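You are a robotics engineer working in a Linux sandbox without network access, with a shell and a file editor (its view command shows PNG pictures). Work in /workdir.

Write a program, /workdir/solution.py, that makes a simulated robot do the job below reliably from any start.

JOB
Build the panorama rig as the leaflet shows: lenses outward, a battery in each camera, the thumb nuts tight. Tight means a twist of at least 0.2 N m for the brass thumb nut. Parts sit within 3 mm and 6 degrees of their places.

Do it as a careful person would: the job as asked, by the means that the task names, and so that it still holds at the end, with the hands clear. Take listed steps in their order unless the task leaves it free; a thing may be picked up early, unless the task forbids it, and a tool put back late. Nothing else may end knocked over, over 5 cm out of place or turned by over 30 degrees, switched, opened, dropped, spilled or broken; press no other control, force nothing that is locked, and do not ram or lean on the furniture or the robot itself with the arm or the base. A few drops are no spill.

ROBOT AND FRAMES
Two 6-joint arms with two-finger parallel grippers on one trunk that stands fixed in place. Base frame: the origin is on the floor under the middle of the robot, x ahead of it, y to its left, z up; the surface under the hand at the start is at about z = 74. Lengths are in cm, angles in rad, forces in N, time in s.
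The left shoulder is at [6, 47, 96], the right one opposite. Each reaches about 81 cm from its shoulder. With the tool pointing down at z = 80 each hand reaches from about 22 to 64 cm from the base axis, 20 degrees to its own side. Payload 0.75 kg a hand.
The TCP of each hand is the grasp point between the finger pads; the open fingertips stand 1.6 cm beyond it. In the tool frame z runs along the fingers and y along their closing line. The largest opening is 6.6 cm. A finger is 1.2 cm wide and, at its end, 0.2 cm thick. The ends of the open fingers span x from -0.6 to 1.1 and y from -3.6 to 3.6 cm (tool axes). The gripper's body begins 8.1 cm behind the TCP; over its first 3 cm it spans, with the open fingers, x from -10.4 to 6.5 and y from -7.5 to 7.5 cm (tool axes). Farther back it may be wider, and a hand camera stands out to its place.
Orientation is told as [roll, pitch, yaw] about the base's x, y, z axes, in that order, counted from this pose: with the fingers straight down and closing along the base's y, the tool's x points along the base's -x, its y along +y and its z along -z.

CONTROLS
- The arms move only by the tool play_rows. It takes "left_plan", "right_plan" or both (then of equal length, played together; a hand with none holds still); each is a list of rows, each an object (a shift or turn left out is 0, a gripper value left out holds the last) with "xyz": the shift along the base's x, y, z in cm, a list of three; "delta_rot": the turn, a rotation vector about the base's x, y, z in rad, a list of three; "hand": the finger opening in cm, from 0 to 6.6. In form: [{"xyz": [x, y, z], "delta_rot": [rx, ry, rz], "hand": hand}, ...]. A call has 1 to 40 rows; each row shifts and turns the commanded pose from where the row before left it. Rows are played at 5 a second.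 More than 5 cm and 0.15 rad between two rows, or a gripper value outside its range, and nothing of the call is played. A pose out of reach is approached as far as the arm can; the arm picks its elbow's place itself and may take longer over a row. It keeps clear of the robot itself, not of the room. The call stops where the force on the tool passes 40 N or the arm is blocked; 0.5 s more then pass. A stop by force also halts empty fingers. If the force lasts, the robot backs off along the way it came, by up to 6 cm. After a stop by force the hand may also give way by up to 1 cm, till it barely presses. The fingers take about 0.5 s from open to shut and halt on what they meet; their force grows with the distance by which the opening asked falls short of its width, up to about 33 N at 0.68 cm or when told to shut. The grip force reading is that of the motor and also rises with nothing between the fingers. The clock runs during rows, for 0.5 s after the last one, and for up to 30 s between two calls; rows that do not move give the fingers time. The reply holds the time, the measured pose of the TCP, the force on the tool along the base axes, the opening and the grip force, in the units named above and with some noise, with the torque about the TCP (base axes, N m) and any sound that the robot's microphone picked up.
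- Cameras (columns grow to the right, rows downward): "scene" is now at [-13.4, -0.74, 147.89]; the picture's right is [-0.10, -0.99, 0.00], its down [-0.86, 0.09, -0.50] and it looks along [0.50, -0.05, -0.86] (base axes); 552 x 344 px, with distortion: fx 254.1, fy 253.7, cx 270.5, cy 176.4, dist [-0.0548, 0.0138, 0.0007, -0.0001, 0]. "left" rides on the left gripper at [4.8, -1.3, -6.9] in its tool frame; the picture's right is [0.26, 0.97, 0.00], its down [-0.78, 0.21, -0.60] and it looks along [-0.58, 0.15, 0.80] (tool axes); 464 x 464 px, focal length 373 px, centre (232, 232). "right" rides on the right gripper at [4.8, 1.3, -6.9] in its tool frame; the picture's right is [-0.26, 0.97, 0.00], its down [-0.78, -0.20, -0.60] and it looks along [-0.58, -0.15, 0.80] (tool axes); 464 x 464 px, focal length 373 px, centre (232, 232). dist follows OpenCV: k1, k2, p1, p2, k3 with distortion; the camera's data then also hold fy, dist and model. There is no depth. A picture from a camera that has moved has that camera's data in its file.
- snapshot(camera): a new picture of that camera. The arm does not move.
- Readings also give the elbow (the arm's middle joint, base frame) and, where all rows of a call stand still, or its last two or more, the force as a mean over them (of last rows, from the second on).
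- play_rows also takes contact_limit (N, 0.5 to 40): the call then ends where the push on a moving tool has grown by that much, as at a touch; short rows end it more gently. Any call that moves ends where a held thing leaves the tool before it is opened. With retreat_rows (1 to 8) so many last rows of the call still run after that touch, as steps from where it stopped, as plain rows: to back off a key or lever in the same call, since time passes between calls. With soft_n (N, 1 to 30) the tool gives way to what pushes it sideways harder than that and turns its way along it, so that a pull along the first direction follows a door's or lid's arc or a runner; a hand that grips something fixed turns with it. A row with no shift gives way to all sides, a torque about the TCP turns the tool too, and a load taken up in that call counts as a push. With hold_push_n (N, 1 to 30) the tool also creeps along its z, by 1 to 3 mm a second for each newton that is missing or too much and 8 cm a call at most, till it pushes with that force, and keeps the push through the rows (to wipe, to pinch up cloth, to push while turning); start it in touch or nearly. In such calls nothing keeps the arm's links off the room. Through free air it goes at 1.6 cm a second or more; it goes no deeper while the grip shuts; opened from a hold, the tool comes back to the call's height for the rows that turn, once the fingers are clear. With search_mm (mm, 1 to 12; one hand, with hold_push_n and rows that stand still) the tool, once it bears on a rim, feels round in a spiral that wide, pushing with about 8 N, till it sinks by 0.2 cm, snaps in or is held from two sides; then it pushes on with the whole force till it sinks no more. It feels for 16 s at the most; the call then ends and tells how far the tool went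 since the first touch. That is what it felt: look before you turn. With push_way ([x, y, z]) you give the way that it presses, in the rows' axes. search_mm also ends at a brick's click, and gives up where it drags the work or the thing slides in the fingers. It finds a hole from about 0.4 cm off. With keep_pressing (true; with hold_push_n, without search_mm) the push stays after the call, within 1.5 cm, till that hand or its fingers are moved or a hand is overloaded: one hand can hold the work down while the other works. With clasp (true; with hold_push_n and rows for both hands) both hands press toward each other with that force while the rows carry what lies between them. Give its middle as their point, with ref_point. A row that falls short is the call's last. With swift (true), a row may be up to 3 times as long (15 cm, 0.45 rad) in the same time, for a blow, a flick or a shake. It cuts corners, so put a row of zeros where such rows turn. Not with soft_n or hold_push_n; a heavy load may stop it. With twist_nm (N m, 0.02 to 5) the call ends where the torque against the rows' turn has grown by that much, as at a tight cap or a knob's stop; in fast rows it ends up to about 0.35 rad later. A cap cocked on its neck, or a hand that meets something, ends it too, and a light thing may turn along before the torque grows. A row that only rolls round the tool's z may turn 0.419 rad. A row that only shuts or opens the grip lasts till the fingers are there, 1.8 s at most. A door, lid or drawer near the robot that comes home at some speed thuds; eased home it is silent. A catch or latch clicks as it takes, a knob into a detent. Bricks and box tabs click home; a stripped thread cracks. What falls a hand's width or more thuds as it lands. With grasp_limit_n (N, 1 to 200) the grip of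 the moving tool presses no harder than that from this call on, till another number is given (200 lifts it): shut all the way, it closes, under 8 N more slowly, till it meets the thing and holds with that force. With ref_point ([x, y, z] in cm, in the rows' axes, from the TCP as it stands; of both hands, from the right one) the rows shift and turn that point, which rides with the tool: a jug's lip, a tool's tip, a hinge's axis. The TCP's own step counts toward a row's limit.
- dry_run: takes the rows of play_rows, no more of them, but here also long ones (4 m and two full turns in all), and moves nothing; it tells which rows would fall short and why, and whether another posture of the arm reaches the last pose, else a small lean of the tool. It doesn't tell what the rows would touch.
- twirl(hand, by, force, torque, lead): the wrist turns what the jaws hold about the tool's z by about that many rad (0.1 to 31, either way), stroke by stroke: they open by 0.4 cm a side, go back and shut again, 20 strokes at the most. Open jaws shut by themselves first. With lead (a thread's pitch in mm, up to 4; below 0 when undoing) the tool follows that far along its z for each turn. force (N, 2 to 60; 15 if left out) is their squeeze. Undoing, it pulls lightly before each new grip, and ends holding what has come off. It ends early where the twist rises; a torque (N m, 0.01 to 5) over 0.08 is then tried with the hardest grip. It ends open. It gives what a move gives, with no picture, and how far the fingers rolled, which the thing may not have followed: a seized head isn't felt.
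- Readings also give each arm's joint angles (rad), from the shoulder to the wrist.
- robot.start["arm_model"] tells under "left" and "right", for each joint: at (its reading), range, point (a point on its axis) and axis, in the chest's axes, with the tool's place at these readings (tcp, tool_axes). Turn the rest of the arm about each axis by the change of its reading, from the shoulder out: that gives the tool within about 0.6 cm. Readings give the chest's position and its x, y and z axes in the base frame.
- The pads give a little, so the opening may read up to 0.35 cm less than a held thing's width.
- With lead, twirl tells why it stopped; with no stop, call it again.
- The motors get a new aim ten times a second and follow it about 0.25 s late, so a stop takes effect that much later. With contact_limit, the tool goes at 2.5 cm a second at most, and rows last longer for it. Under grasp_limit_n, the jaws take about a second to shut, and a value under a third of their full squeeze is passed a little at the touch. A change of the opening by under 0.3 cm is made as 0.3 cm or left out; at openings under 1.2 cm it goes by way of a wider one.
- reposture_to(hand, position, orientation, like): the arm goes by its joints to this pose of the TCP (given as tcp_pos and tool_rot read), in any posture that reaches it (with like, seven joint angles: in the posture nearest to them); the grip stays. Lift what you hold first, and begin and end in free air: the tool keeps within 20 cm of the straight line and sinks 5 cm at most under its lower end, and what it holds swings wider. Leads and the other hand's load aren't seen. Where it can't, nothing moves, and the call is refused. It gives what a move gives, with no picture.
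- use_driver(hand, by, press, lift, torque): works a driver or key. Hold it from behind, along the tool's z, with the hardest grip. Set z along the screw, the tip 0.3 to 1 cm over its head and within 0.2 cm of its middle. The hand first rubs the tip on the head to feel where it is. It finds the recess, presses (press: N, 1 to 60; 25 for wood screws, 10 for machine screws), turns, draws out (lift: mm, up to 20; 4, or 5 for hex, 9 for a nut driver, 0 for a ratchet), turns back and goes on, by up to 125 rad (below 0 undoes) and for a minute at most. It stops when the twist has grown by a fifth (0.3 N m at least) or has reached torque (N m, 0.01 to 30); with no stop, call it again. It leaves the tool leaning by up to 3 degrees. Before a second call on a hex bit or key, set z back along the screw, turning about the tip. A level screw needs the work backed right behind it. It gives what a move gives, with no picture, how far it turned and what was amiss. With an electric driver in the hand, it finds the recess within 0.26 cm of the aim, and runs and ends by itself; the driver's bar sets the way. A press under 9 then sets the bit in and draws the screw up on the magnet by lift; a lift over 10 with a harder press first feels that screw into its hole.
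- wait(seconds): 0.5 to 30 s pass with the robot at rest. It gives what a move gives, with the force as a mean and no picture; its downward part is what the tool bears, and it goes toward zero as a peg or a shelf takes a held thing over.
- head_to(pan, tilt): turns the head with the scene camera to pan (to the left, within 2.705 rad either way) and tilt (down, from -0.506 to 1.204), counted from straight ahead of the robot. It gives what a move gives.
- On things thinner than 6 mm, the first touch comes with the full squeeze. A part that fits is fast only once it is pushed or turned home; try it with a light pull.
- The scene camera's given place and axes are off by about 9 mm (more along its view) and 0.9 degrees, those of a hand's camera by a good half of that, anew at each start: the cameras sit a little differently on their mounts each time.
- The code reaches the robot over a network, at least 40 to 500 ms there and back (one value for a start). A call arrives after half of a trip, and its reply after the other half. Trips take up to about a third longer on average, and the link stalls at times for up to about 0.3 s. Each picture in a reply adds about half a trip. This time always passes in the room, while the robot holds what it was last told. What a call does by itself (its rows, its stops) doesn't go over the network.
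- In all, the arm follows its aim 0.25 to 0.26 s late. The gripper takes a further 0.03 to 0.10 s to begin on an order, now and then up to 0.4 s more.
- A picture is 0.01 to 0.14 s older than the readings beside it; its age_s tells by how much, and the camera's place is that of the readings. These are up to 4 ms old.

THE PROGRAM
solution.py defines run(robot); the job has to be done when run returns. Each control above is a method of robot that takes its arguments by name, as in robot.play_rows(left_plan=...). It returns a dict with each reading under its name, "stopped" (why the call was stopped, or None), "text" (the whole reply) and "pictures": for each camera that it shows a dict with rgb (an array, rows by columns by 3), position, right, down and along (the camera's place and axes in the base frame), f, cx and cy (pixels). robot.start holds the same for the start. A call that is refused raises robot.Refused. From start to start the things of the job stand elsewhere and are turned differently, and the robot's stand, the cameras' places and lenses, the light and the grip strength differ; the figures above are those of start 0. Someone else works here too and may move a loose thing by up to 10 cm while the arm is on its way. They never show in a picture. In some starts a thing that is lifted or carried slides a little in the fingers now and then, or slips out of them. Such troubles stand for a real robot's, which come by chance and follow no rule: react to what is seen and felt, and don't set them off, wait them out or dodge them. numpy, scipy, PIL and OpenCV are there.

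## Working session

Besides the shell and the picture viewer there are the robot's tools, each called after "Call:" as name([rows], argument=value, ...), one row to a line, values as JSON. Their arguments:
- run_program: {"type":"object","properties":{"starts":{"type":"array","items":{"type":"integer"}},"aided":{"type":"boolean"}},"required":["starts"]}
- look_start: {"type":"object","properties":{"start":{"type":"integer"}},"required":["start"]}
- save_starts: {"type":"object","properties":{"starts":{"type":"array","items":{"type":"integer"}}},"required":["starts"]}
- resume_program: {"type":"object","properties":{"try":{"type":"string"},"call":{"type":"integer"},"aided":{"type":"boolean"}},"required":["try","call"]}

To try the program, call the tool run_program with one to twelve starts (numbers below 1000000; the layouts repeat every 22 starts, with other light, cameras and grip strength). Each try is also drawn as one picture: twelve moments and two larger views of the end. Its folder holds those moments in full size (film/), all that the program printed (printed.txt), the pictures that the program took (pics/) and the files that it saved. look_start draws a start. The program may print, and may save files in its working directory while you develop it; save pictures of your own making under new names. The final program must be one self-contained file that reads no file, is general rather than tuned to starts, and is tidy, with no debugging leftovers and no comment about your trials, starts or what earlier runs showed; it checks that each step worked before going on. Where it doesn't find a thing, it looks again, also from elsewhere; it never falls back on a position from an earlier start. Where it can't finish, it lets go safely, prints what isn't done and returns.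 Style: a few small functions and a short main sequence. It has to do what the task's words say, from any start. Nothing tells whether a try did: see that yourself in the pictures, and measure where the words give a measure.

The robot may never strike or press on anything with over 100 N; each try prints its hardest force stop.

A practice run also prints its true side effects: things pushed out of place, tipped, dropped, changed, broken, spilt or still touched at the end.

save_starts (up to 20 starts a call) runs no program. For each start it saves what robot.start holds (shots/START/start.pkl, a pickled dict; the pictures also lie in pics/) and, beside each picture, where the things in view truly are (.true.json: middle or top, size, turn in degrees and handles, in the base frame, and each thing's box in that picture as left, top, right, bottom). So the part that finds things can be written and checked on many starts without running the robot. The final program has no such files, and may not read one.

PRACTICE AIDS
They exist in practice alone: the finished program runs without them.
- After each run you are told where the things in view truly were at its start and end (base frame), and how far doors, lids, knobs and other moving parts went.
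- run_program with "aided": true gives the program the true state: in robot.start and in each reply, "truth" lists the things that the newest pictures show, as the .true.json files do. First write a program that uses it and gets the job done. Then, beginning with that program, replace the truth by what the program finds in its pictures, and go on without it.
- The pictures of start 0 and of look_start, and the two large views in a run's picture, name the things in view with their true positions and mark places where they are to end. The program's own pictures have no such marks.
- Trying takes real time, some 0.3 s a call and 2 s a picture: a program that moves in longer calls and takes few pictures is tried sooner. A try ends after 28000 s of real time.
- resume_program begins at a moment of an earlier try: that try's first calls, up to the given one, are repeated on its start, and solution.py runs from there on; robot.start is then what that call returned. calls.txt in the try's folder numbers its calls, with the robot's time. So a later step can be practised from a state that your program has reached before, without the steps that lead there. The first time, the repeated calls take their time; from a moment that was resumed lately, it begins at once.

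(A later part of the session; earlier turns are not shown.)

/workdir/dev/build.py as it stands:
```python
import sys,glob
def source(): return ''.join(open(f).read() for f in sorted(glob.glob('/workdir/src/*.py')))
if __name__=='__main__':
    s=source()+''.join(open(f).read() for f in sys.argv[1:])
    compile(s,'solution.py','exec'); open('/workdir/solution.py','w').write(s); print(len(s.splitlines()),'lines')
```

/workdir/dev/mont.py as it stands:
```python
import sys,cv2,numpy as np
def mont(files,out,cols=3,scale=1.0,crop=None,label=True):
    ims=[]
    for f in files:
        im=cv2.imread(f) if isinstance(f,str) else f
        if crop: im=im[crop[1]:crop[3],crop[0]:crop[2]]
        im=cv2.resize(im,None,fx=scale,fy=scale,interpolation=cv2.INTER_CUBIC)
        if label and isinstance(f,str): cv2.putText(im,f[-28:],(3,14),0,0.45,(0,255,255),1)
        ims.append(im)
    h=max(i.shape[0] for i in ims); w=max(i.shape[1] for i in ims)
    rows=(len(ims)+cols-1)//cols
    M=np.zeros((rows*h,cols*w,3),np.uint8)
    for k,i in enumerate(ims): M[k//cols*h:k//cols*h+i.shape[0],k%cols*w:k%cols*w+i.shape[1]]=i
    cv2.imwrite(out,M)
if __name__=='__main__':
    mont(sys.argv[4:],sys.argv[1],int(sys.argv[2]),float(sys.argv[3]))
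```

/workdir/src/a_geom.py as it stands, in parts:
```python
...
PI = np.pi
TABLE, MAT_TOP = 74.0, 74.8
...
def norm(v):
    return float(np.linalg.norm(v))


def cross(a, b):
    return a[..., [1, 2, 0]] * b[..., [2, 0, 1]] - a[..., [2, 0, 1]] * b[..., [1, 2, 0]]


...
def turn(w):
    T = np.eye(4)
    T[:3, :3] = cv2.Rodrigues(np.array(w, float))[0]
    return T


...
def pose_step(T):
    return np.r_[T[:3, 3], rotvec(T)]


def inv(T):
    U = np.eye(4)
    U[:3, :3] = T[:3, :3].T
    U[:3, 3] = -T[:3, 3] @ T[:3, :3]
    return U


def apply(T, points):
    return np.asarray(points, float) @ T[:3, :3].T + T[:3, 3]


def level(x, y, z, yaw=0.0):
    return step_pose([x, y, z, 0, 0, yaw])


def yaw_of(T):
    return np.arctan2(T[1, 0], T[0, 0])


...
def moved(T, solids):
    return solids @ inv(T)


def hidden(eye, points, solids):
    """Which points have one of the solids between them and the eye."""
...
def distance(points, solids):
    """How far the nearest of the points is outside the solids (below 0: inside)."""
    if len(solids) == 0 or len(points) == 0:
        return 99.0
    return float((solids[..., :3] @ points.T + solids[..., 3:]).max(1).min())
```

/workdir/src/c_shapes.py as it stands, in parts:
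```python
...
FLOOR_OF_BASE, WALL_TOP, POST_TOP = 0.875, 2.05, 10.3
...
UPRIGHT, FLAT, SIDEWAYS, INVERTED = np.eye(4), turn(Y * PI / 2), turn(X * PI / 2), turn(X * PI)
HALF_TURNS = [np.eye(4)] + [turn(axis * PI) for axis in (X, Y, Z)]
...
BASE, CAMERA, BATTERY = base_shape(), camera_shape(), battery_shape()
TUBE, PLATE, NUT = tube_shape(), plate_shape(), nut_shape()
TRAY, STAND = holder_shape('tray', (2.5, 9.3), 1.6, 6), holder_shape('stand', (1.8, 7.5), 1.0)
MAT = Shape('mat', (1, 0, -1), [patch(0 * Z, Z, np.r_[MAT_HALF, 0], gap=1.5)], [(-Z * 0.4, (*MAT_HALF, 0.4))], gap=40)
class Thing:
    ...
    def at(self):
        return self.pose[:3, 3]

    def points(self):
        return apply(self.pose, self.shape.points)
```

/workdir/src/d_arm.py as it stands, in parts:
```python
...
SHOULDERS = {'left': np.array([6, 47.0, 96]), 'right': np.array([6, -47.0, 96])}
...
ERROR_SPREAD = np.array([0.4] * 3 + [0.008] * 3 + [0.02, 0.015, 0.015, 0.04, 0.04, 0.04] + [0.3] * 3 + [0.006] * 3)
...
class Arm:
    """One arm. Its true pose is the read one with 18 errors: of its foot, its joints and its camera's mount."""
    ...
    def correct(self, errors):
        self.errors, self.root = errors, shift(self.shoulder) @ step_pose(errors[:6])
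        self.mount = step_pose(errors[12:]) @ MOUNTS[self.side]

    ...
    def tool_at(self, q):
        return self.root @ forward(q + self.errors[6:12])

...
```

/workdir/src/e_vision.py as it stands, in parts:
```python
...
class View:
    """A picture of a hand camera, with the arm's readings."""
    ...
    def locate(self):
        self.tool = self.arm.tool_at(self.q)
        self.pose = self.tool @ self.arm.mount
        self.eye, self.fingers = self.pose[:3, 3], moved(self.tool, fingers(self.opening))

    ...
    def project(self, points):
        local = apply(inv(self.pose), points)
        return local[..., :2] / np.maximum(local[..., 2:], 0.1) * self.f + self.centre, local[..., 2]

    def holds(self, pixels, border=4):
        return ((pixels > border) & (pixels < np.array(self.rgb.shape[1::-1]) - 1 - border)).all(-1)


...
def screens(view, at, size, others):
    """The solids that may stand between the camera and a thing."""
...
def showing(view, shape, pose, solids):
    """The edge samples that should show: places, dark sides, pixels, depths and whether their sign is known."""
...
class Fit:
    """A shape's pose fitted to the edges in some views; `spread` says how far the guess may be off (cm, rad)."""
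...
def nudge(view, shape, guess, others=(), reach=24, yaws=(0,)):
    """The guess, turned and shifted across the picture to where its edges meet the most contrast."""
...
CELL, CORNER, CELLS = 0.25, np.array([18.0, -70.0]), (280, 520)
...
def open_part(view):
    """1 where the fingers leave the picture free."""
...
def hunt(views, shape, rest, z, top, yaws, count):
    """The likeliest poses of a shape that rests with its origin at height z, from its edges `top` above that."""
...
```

```bash
cd /workdir && cat > src/f_world.py <<'E'

# ---------------------------------------------------------------- what stands where

QUARTERS = [turn(X * k * PI / 2) for k in range(4)]
# for each kind: how many there are, the least support of a fit, the turns that look alike from above, and the ways
# it may rest (attitude, height of its origin, height of its telling edges above that, yaws to try)
HALF_CIRCLE = np.arange(0, PI, PI / 15)
LOOSE = {
    PLATE: (1, 0.5, [UPRIGHT], [(UPRIGHT, 0.3, 0.48, np.arange(0, 2 * PI / 3, 0.07))]),
    CAMERA: (6, 0.5, HALF_TURNS, [(UPRIGHT, 3.5, 3.1, HALF_CIRCLE), (FLAT, 1.3, 0.9, HALF_CIRCLE),
                                  (SIDEWAYS, 2.3, 1.9, HALF_CIRCLE)]),
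    BATTERY: (6, 0.5, QUARTERS, [(UPRIGHT, 1.9, 1.55, HALF_CIRCLE), (FLAT, 0.5, 0.45, HALF_CIRCLE)]),
    NUT: (3, 0.5, [UPRIGHT, INVERTED], [(UPRIGHT, 1.0, 0.45, [0])]),
}


def sight_base(view, guess, others=(), reach=0, yaws=(0,)):
    """The base as this view alone shows it: its pose in the camera, and the weights of that pose's errors."""
    if not view.holds(view.project(guess[:3, 3])[0], 20):
        return None
    fit = Fit(BASE, nudge(view, BASE, guess, others, reach, yaws) if reach else guess, [view], others, (6, 4, 3, 2, 2))
    if fit.support < 0.55 or fit.hits < 90:
        return None
    tool = inv(fit.pose) @ view.tool
    lever = np.block([[tool[:3, :3], cross(tool[:3, 3], tool[:3, :3].T).T], [np.zeros((3, 3)), tool[:3, :3]]])
    spread = lever @ np.diag(np.repeat([0.012, 0.0008], 3) ** 2) @ lever.T + 0.5 * np.linalg.inv(fit.information)
    return view, inv(view.pose) @ fit.pose, np.linalg.cholesky(np.linalg.inv(spread)).T


def calibrate(arms, stops):
    """Finds both arms' errors from sightings of the base at each place where it stood. Returns those places."""
    def residuals(x):
        for k, arm in enumerate(arms):
            arm.correct(x[18 * k:18 * k + 18] * ERROR_SPREAD)
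        places = [level(px, py, MAT_TOP, yaw) for px, py, yaw in x[36:].reshape(-1, 3)]
        return np.concatenate([x[:36]] + [
            weights @ pose_step(inv(view.arm.tool_at(view.q) @ view.arm.mount @ seen) @ place)
            for place, sightings in zip(places, stops) for view, seen, weights in sightings])

    firsts = [sightings[0][0].pose @ sightings[0][1] for sightings in stops]
    x = np.concatenate([arm.errors / ERROR_SPREAD for arm in arms] + [[*T[:2, 3], yaw_of(T)] for T in firsts])
    result = least_squares(residuals, x, loss='soft_l1', f_scale=2.5, max_nfev=14, ftol=1e-3)
    residuals(result.x)
    return [level(px, py, MAT_TOP, yaw) for px, py, yaw in result.x[36:].reshape(-1, 3)]


def spot_base(views):
    """A first pose of the base, from the single view that shows it best."""
    finds = [(*hunt([view], BASE, UPRIGHT, MAT_TOP, FLOOR_OF_BASE, [0], 1)[0], view) for view in views]
    for _, guess, view in sorted(finds, key=lambda find: -find[0])[:5]:
        sighting = sight_base(view, guess, (), 8, np.arange(0, 2 * PI / 3, 0.05))
        if sighting:
            pose = view.pose @ sighting[1]
            return level(*pose[:2, 3], MAT_TOP, yaw_of(pose))
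    return None


def find_fixture(shape, views, z, top, yaws, others=()):
    fits = [Fit(shape, guess, views, others, spread=(1, 1, 0.05, 0.01, 0.01, 0.1))
            for _, guess in hunt(views, shape, UPRIGHT, z, top, yaws, 4)]
    return max(fits, key=lambda fit: fit.merit)


def nearest_views(views, at, count=7):
    seeing = [v for v in views if v.holds(v.project(at)[0], 15) and v.project(at)[1] > 3
              and not hidden(v.eye, at[None], v.fingers)[0]]
    return sorted(seeing, key=lambda v: norm(v.eye - at))[:count]


def identify(shape, guess, views, others):
    """The best fit among the turns of the guess that look alike."""
    views = nearest_views(views, guess[:3, 3])
    rough = Fit(shape, guess, views, others, (12, 8, 5))
    if rough.support < 0.3:
        return rough
    return max((Fit(shape, rough.pose @ twin, views, others, (6, 4, 3, 2)) for twin in LOOSE[shape][2]),
               key=lambda fit: fit.merit)


def find_loose(shape, views, others, wanted):
    """Up to so many things of a kind that are not among the others."""
    _, least, _, rests = LOOSE[shape]
    known = sum(thing.shape is shape for thing in others)
    guesses = sorted((find for rest, z, top, yaws in rests
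                      for find in hunt(views, shape, rest, TABLE + 0.4 + z, top, yaws, known + wanted + 3)),
                     key=lambda find: -find[0])
    found = []
    for _, guess in guesses:
        taken = others + [Thing(shape, fit.pose) for fit in found if fit.support > 0.72]
        if all(distance(guess[None, :3, 3], moved(t.pose, t.shape.solids)) > 0 for t in taken if t.shape is shape):
            found.append(identify(shape, guess, views, taken))
    things = []
    for fit in sorted(found, key=lambda fit: -fit.support):
        thing = Thing(shape, fit.pose)
        free = all(distance(thing.points(), moved(t.pose, t.shape.solids)) > -0.4
                   for t in things + others if norm(t.at - thing.at) < 12)
        print('   ',shape.name,fit.pose[:3,3],round(fit.support,2),fit.count,free) #DEV
        if fit.support > least and free and thing.points()[:, 2].min() > TABLE - 1:
            things.append(thing)
    return things[:wanted]

E
cat > dev/t1.py <<'E'
import sys; sys.path.insert(0,'/workdir/dev')
import build,pickle,time,json
exec(build.source())
from mont import mont
np.set_printoptions(precision=2,suppress=True,linewidth=200)
def draw(v,things,sc=1):
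    im=cv2.resize(v.rgb[...,::-1],None,fx=sc,fy=sc)
    for t in things:
        _,_,u,_,_=showing(v,t.shape,t.pose,screens(v,t.at,t.shape.size,[o for o in things if o is not t and o.shape is not MAT]))
        for p in u: cv2.circle(im,tuple((((p+.5)*sc-.5)*8).round().astype(int)),6,(0,0,255),-1,cv2.LINE_AA,3)
    return im
def load(run,s):
    class R: start=pickle.load(open(f'/workdir/shots/{s}/start.pkl','rb'))
    arms={k:Arm(R,k) for k in SHOULDERS}; views=[]
    for side,q,op,pic,tag in pickle.load(open(f'/workdir/runs/{run}_start{s}/log.pkl','rb')):
        a=arms[side]; a.q,a.opening=q,op; views.append(View(a,pic))
    return list(arms.values()),views
def tic(m,t=[time.process_time()]): print('  [%s %.1fs]'%(m,time.process_time()-t[0])); t[0]=time.process_time()
if __name__=='__main__':
  cv2.setNumThreads(1)
  for s in sys.argv[2:]:
    arms,views=load(sys.argv[1],s); tic('load')
    B=spot_base(views); print(B[:3,3],np.degrees(yaw_of(B))); tic('spot')
    for reach,yaws in((40,np.linspace(-.12,.12,7)),(0,0)):
        S=[x for v in views if (x:=sight_base(v,B,(),reach,yaws))]; tic('sight')
        B,=calibrate(arms,[S]); [v.locate() for v in views]; tic('cal')
        print(len(S),sum(x[0].arm is arms[0] for x in S),B[:3,3],np.degrees(yaw_of(B)),np.array([norm(w@pose_step(inv(v.pose@T)@B)) for v,T,w in S]).round(1))
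    things=[Thing(BASE,B)]
    for sh,z,top in((MAT,MAT_TOP,0),(TRAY,MAT_TOP,1.6),(STAND,MAT_TOP,1.)):
        f=find_fixture(sh,views,z,top,np.linspace(-.14,.14,15),things[:1]); print(sh.name,f.pose[:3,3],np.degrees(yaw_of(f.pose)).round(1),round(f.support,2)); things.append(Thing(sh,f.pose)); tic(sh.name)
    print('rel',[apply(inv(things[1].pose),t.at) for t in things[2:]])
    for sh in LOOSE:
        things+=find_loose(sh,views,[t for t in things if t.shape is not MAT],LOOSE[sh][0]); tic(sh.name)
    tr=json.load(open(f'/workdir/shots/{s}/pics/000_scene.true.json'))['things']
    for t in things[4:]:
        P=t.points(); c=apply(t.pose,(t.shape.points.min(0)+t.shape.points.max(0))/2); m=min(tr,key=lambda x:norm(x['centre']-c))
        print(t.shape.name,c,'tilt %.0f'%np.degrees(np.arccos(t.pose[2,2])),'yaw %.0f'%np.degrees(yaw_of(t.pose@turn(Z*PI/2))),'low %.2f'%P[:,2].min(),'|',m['name'][-6:],c-m['centre'],m['tilt'],m['yaw'])
    mont([draw(v,things) for v in views[:12]],f'/workdir/view/s{s}.png',4,.8)
E
python3 dev/t1.py 009 0
```

```text
  [load 0.0s]
[47.59 -7.96 74.8 ] 27.93845588617172
  [spot 1.0s]
  [sight 1.6s]
  [cal 0.8s]
19 6 [48.33 -7.34 74.8 ] 29.528904836023454 [ 4.4  7.9 14.5 18.6 23.5 23.5  6.1  6.6  7.6  8.1  5.1  9.6  7.2  7.8 12.8  9.5 14.8 12.2 14.3]
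  [sight 0.1s]
  [cal 1.0s]
22 10 [48.68 -7.26 74.8 ] 29.7530644230362 [2.3 1.2 2.2 2.2 2.3 3.2 2.  1.7 1.  1.2 1.4 2.3 1.2 0.9 1.5 1.8 1.2 2.6 1.  1.  2.1 1.5]
mat [44.71 -7.18 74.76] -0.3 0.74
  [mat 0.9s]
tray [34.27 16.83 74.75] -0.2 0.93
  [tray 0.6s]
stand [ 34.07 -28.22  74.72] -0.4 0.79
  [stand 0.5s]
rel [array([-10.56,  23.96,  -0.02]), array([-10.54, -21.09,  -0.07])]
    plate [ 48.7  -26.7   74.66] 0.83 1108 True
    plate [ 46.11 -33.11  74.6 ] 0.19 751 True
    plate [ 43.81 -21.76  74.59] 0.18 881 False
    plate [ 55.45 -24.94  74.64] 0.18 1067 False
  [plate 0.9s]
    camera [ 32.82 -16.11  78.11] 0.82 616 True
    camera [61.31 22.01 78.14] 0.81 633 True
    camera [52.95 28.46 78.16] 0.81 628 True
    camera [ 74.35 -30.38  78.12] 0.47 411 True
    camera [62.13 57.86 77.7 ] 0.45 76 True
    camera [65.91 58.22 77.37] 0.43 65 True
    camera [59.94 57.96 77.59] 0.41 65 True
    camera [65.47 58.05 77.48] 0.41 76 True
    camera [ 75.31 -15.18  76.56] 0.41 330 True
    camera [33.73 11.07 74.86] 0.39 308 False
    camera [33.79 17.18 74.93] 0.36 110 False
    camera [33.97 14.06 75.07] 0.35 135 False
    camera [33.78 19.92 74.66] 0.35 92 False
    camera [ 73.39 -19.2   76.65] 0.33 376 True
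    camera [ 72.47 -19.2   77.41] 0.29 478 True
    camera [66.64 14.55 76.33] 0.28 454 True
    camera [74.16  5.62 76.86] 0.27 418 True
    camera [33.93 22.86 75.08] 0.26 158 False
    camera [ 30.54 -26.92  76.71] 0.25 203 True
    camera [36.12 19.94 75.2 ] 0.25 234 False
    camera [65.03 12.68 76.28] 0.23 554 True
    camera [53.66 -6.56 75.4 ] 0.21 62 False
    camera [60.19 18.7  76.22] 0.2 292 False
    camera [ 23.27 -39.73  76.5 ] 0.18 273 True
    camera [ 24.84 -42.37  76.55] 0.15 204 True
  [camera 2.4s]
    battery [58.9  15.02 76.48] 0.78 477 True
    battery [37.51  5.51 76.5 ] 0.76 464 True
    battery [44.18 10.2  76.48] 0.65 544 True
    battery [37.92 28.58 76.5 ] 0.62 390 True
    battery [40.61 19.39 76.47] 0.6 516 True
    battery [30.17 -2.01 76.46] 0.47 463 True
    battery [27.   53.62 73.29] 0.29 171 True
    battery [29.68 -2.57 75.72] 0.22 504 True
    battery [37.61 27.57 74.8 ] 0.2 415 False
    battery [27.19 -5.27 74.67] 0.19 360 True
    battery [43.93 10.01 75.64] 0.16 532 False
    battery [ 27.12 -26.23  76.78] 0.16 146 True
    battery [38.08 30.83 74.43] 0.14 384 True
    battery [36.72  4.81 75.4 ] 0.14 283 False
    battery [26.97  0.05 74.56] 0.13 415 True
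    battery [74.91  2.21 76.89] 0.09 529 True
    battery [73.33 -7.31 76.5 ] 0.06 441 True
  [battery 1.5s]
    nut [ 43.28 -40.98  75.67] 0.78 319 True
    nut [ 60.41 -42.68  75.67] 0.78 385 True
    nut [ 28.59 -23.43  75.63] 0.73 131 True
    nut [ 51.62 -23.81  75.33] 0.22 299 True
    nut [ 52.58 -28.29  74.42] 0.19 348 True
    nut [ 48.04 -22.62  75.14] 0.18 274 True
  [nut 0.4s]
plate [ 49.05 -25.65  76.09] tilt 0 yaw 161 low 74.64 |  plate [ 2.05  0.95 -0.11] 0 -78.0
camera [ 32.66 -15.86  78.11] tilt 0 yaw -147 low 74.80 | camera [ 0.66 -0.26  0.01] 0 -147.0
camera [61.28 22.3  78.14] tilt 0 yaw -174 low 74.83 | camera [ 0.78 -0.3   0.04] 0 -173.0
camera [52.7  28.62 78.16] tilt 0 yaw -124 low 74.85 | camera [ 0.8  -0.28  0.06] 0 -124.0
battery [58.9  15.02 76.48] tilt 0 yaw 169 low 74.77 | attery [ 0.8  -0.28 -0.02] 0 169.0
battery [37.51  5.51 76.5 ] tilt 1 yaw 127 low 74.78 | attery [ 0.71 -0.19  0.  ] 0 126.0
battery [44.18 10.2  76.48] tilt 2 yaw 114 low 74.76 | attery [ 0.78 -0.2  -0.02] 0 116.0
battery [37.92 28.58 76.5 ] tilt 2 yaw 150 low 74.78 | attery [ 0.82 -0.12  0.  ] 0 150.0
battery [40.61 19.39 76.47] tilt 1 yaw -131 low 74.75 | attery [ 0.81 -0.21 -0.03] 0 48.0
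nut [ 43.27 -40.97  75.42] tilt 3 yaw 90 low 74.63 |  plate [ -3.73 -14.37  -0.78] 0 -78.0
nut [ 60.39 -42.68  75.43] tilt 4 yaw 90 low 74.61 |  plate [ 13.39 -16.08  -0.77] 0 -78.0
nut [ 28.61 -23.44  75.39] tilt 4 yaw 90 low 74.57 | r tube [-4.89 -0.44 -4.11] 0 -90.0
```

```bash
cd /workdir && cat > dev/t2.py <<'E'
from t1 import *
import os
def ready(run,s):
    arms,views=load(run,s); f=f'/workdir/dev/cal_{run}_{s}.pkl'
    if not os.path.exists(f):
        B=spot_base(views)
        for reach,yaws in((40,np.linspace(-.12,.12,7)),(0,0)):
            S=[x for v in views if (x:=sight_base(v,B,(),reach,yaws))]
            B,=calibrate(arms,[S]); [v.locate() for v in views]
        pickle.dump((B,[a.errors for a in arms]),open(f,'wb'))
    B,E=pickle.load(open(f,'rb'))
    for a,e in zip(arms,E): a.correct(e)
    [v.locate() for v in views]
    return arms,views,B
if __name__=='__main__':
    arms,views,B=ready('009',0)
    mont([v.rgb[...,::-1].copy() for v in views[:12]],'view/a.png',6,.5)
    ims=[]
    for z in (81.2,76.5):
        tot=np.zeros(CELLS+(3,));cnt=np.zeros(CELLS)
        cells=np.array([[0,CELL,CORNER[0]],[CELL,0,CORNER[1]],[0,0,z],[0,0,1]])
        for view in views:
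            lens=np.array([[view.f,0,view.centre[0]],[0,view.f,view.centre[1]],[0,0,1]]); warp=lens@(inv(view.pose)@cells)[:3]
            flat,free=(cv2.warpPerspective(image,warp,CELLS[::-1],flags=cv2.INTER_LINEAR|cv2.WARP_INVERSE_MAP) for image in((view.rgb/view.light).astype(np.float32),open_part(view)))
            depth=warp[2,0]*np.arange(CELLS[1])+warp[2,1]*np.arange(CELLS[0])[:,None]+warp[2,2]
            w=free*np.clip((60-depth)/25,0,1)*(depth>5); tot+=flat*w[...,None]; cnt+=w
        ims+=[np.clip(tot/(cnt[...,None]+1e-3)*180,0,255).astype(np.uint8)[::-1,::-1,::-1].copy(),cv2.applyColorMap(np.clip(cnt*25,0,255).astype(np.uint8)[::-1,::-1].copy(),cv2.COLORMAP_JET)]
    mont(ims,'view/b.png',2,1.33); mont(['view/a.png','view/b.png'],'view/c.png',1,1,label=False)
    im=cv2.imread('view/c.png'); cv2.imwrite('view/c.png',np.vstack([cv2.imread('view/a.png')[:,:1384],cv2.imread('view/b.png')[:,:1384]]))
E
python3 dev/t2.py
```

```text
(no output)
```

View /workdir/view/c.png

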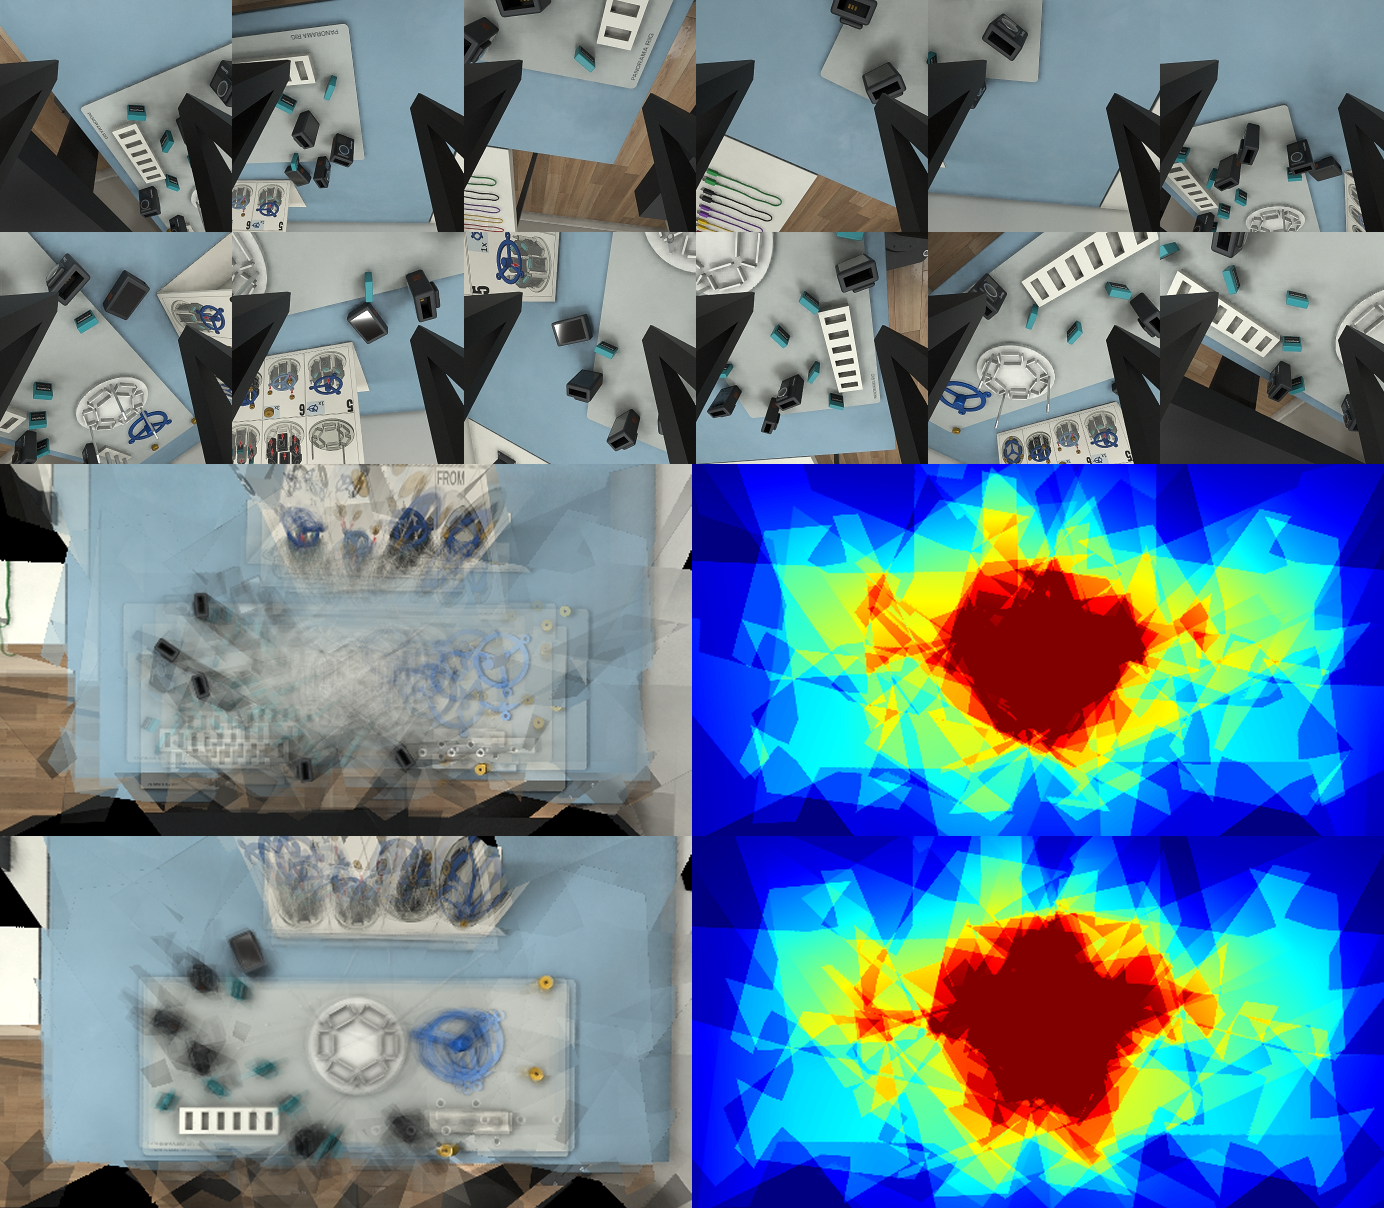

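```bash
cd /workdir && ls -la . src dev runs && wc -l src/*.py && cat src/a_geom.py src/b_edges.py
```

```text
.:
total 68
drwxr-xr-x  9 agent agent  4096 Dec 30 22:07 .
drwxr-xr-x 22 root  root   4096 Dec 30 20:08 ..
drwxr-xr-x  2 agent agent  4096 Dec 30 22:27 dev
drwxr-xr-x  2 agent agent  4096 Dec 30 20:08 pics
drwxr-xr-x 19 agent agent  4096 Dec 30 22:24 runs
drwxr-xr-x 22 agent agent  4096 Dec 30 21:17 shots
-rw-r--r--  1 agent agent 31186 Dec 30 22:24 solution.py
drwxr-xr-x  2 agent agent  4096 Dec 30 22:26 src
drwxr-xr-x  3 agent agent  4096 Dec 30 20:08 start0
drwxr-xr-x  2 agent agent  4096 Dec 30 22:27 view

dev:
total 680
drwxr-xr-x 2 agent agent   4096 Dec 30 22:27 .
drwxr-xr-x 9 agent agent   4096 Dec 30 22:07 ..
-rw-r--r-- 1 agent agent    507 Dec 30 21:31 Gbase.pkl
-rw-r--r-- 1 agent agent   1088 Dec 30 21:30 b1.py
-rw-r--r-- 1 agent agent    634 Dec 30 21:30 b2.py
-rw-r--r-- 1 agent agent   1312 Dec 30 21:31 b3.py
-rw-r--r-- 1 agent agent   4323 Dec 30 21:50 base0.py
-rw-r--r-- 1 agent agent    310 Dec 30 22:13 build.py
-rw-r--r-- 1 agent agent    658 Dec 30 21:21 c1.py
-rw-r--r-- 1 agent agent   1768 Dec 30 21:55 cal0.py
-rw-r--r-- 1 agent agent    632 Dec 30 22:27 cal_009_0.pkl
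-rw-r--r-- 1 agent agent 570663 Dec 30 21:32 calib.pkl
-rw-r--r-- 1 agent agent    938 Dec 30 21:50 g1.py
-rw-r--r-- 1 agent agent   5397 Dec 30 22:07 geo.py
-rw-r--r-- 1 agent agent   1107 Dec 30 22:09 geo2.py
-rw-r--r-- 1 agent agent   1528 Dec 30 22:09 geo3.py
-rw-r--r-- 1 agent agent   1628 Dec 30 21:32 k1.py
-rw-r--r-- 1 agent agent   1372 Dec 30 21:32 k2.py
-rw-r--r-- 1 agent agent    511 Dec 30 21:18 lay.py
-rw-r--r-- 1 agent agent    996 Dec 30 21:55 m1.py
-rw-r--r-- 1 agent agent    778 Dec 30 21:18 mont.py
-rw-r--r-- 1 agent agent   1013 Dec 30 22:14 t0.py
-rw-r--r-- 1 agent agent   2578 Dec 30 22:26 t1.py
-rw-r--r-- 1 agent agent   1808 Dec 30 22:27 t2.py
-rw-r--r-- 1 agent agent   6011 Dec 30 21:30 vis0.py
-rw-r--r-- 1 agent agent   1474 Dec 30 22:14 x1.py
-rw-r--r-- 1 agent agent   1371 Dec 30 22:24 x2.py
-rw-r--r-- 1 agent agent    625 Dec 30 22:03 z.py

runs:
total 76
drwxr-xr-x 19 agent agent 4096 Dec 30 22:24 .
drwxr-xr-x  9 agent agent 4096 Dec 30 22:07 ..
drwxr-xr-x  3 agent agent 4096 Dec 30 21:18 002_start1
drwxr-xr-x  4 agent agent 4096 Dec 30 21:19 003_start0
drwxr-xr-x  4 agent agent 4096 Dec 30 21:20 004_start0
drwxr-xr-x  4 agent agent 4096 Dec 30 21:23 005_start0
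drwxr-xr-x  4 agent agent 4096 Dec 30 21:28 006_start0
drwxr-xr-x  4 agent agent 4096 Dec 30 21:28 006_start15
drwxr-xr-x  4 agent agent 4096 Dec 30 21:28 006_start18
drwxr-xr-x  4 agent agent 4096 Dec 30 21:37 007_start0
drwxr-xr-x  4 agent agent 4096 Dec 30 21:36 007_start15
drwxr-xr-x  4 agent agent 4096 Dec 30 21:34 007_start4
drwxr-xr-x  4 agent agent 4096 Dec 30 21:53 008_start0
drwxr-xr-x  4 agent agent 4096 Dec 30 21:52 008_start13
drwxr-xr-x  4 agent agent 4096 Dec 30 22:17 009_start0
drwxr-xr-x  4 agent agent 4096 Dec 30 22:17 009_start13
drwxr-xr-x  4 agent agent 4096 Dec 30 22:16 009_start2
drwxr-xr-x  4 agent agent 4096 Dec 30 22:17 009_start4
drwxr-xr-x  4 agent agent 4096 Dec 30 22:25 010_start0

src:
total 56
drwxr-xr-x 2 agent agent 4096 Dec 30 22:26 .
drwxr-xr-x 9 agent agent 4096 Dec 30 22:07 ..
-rw-r--r-- 1 agent agent 2653 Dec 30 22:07 a_geom.py
-rw-r--r-- 1 agent agent 2996 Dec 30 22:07 b_edges.py
-rw-r--r-- 1 agent agent 5740 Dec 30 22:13 c_shapes.py
-rw-r--r-- 1 agent agent 8626 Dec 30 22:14 d_arm.py
-rw-r--r-- 1 agent agent 9800 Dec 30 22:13 e_vision.py
-rw-r--r-- 1 agent agent 5288 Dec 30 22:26 f_world.py
  108 src/a_geom.py
   76 src/b_edges.py
  117 src/c_shapes.py
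  170 src/d_arm.py
  178 src/e_vision.py
  101 src/f_world.py
  750 total
import itertools

import cv2
import numpy as np
from scipy.optimize import least_squares

X, Y, Z = np.eye(3)
PI = np.pi
TABLE, MAT_TOP = 74.0, 74.8


# ---------------------------------------------------------------- geometry (cm, rad; poses are 4 x 4)

def unit(v):
    return v / np.maximum(np.linalg.norm(v, axis=-1, keepdims=True), 1e-9)


def norm(v):
    return float(np.linalg.norm(v))


def cross(a, b):
    return a[..., [1, 2, 0]] * b[..., [2, 0, 1]] - a[..., [2, 0, 1]] * b[..., [1, 2, 0]]


def shift(p):
    T = np.eye(4)
    T[:3, 3] = p
    return T


def turn(w):
    T = np.eye(4)
    T[:3, :3] = cv2.Rodrigues(np.array(w, float))[0]
    return T


def step_pose(x):
    """The pose for a shift x[:3] and a rotation vector x[3:]."""
    T = turn(x[3:6])
    T[:3, 3] = x[:3]
    return T


def rotvec(T):
    w = np.array([T[2, 1] - T[1, 2], T[0, 2] - T[2, 0], T[1, 0] - T[0, 1]]) / 2
    sine, cosine = norm(w), (np.trace(T[:3, :3]) - 1) / 2
    if sine < 1e-6 and cosine < 0:
        return cv2.Rodrigues(T[:3, :3].copy())[0].ravel()
    return unit(w) * np.arctan2(sine, cosine) if sine > 1e-6 else w


def pose_step(T):
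    return np.r_[T[:3, 3], rotvec(T)]


def inv(T):
    U = np.eye(4)
    U[:3, :3] = T[:3, :3].T
    U[:3, 3] = -T[:3, 3] @ T[:3, :3]
    return U


def apply(T, points):
    return np.asarray(points, float) @ T[:3, :3].T + T[:3, 3]


def level(x, y, z, yaw=0.0):
    return step_pose([x, y, z, 0, 0, yaw])


def yaw_of(T):
    return np.arctan2(T[1, 0], T[0, 0])


def rot_only(T):
    return shift(-T[:3, 3]) @ T


def slab(centre, half, yaw=0.0):
    """A box as a solid: six planes (n, d), with n.p + d < 0 inside."""
    normals = np.r_[np.eye(3), -np.eye(3)]
    return moved(level(*centre, yaw), np.c_[normals, -np.tile(half, 2)])


def moved(T, solids):
    return solids @ inv(T)


def hidden(eye, points, solids):
    """Which points have one of the solids between them and the eye."""
    if len(solids) == 0 or len(points) == 0:
        return np.zeros(len(points), bool)
    planes = solids.transpose(1, 0, 2)
    a = (planes[..., :3] @ eye + planes[..., 3])[..., None]
    b = planes[..., :3] @ points.T + planes[..., 3:]
    t = a / np.where(np.abs(a - b) < 1e-9, 1e-9, a - b)
    enter = np.where(a > 0, np.where(b > 0, 2, t), 0).max(0)
    leave = np.where(b > 0, np.where(a > 0, -1, t), 1).min(0)
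    return (enter < leave).any(0)


def distance(points, solids):
    """How far the nearest of the points is outside the solids (below 0: inside)."""
    if len(solids) == 0 or len(points) == 0:
        return 99.0
    return float((solids[..., :3] @ points.T + solids[..., 3:]).max(1).min())


# ---------------------------------------------------------------- edge models
# An edge sample is a row: point, tangent, two normals, rounding radius, and whether its sign is known.
# Seen along a ray, its dark side is m = tangent x ray; it shows where m has no part against either normal.

def samples(*columns):
    count = len(columns[0])
    return np.hstack([np.broadcast_to(c, (count, 3)) for c in columns[:4]]
                     + [np.full((count, 1), float(c)) for c in columns[4:]])


def along(a, b, gap):
    a, b = np.array(a, float), np.array(b, float)
    count = max(1, round(norm(b - a) / gap))
    return a + (np.arange(count)[:, None] + 0.5) / count * (b - a)


def outline(points, tangent, n1, n2, radius=0.0, signed=1):
    """Where two faces meet, seen against what lies behind."""
    return np.vstack([samples(points, s * tangent, n1, n2, radius, signed) for s in (1, -1)])


def mark(points, face, dark, signed=1):
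    """A border drawn on a face, with the dark side towards `dark`."""
    return samples(points, cross(dark, face), dark, dark, 0, signed)


def box_edges(centre, half, radius=0.0, gap=0.5, signed=1):
    rows, core = [], np.array(half) - radius
    for k, s1, s2 in itertools.product(range(3), (1, -1), (1, -1)):
        t, n1, n2 = np.roll(np.eye(3), -k, 0) * [[1], [s1], [s2]]
        middle = centre + (n1 + n2) * core
        rows.append(outline(along(middle - t * core, middle + t * core, gap), t, n1, n2, radius, signed))
    return np.vstack(rows)


def patch(centre, face, half, bright=1, gap=0.5):
    """A rectangle on a face; `half` is 0 along the face's normal."""
    rows, (u, v) = [], np.eye(3)[np.abs(face) < 0.5]
    for out, t in ((u, v), (-u, v), (v, u), (-v, u)):
        middle = centre + out * half
        rows.append(mark(along(middle - t * half, middle + t * half, gap), face, bright * out))
    return np.vstack(rows)


def spokes(count, axis=Z):
    angles = (np.arange(count)[:, None] + 0.5) * 2 * PI / count
    return np.cos(angles) * np.roll(axis, 1) + np.sin(angles) * np.roll(axis, 2)


def disc(centre, face, radius, count, bright=1):
    out = spokes(count, np.abs(face))
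    return mark(centre + radius * out, face, bright * out)


def rod(a, b, radius, gap=0.6, signed=1):
    return outline(along(a, b, gap), unit(np.subtract(b, a)), 0, 0, radius, signed)


def drum(centre, radius, half, count, fillet=0.0, signed=1, bore=False):
    """The outline of an upright cylinder, or of a hole."""
    out, s = spokes(count), -1 if bore else 1
    return np.vstack([outline(centre + (radius - fillet) * out + up * (half - fillet), cross(Z, out), s * out, up,
                              fillet, signed) for up in (Z, -Z)])


def placed(T, edges):
    edges = edges.copy()
    edges[:, :12] = (edges[:, :12].reshape(-1, 3) @ T[:3, :3].T).reshape(-1, 12)
    edges[:, :3] += T[:3, 3]
    return edges


def around(count, edges):
    return np.vstack([placed(turn(Z * 2 * PI * k / count), edges) for k in range(count)])
```

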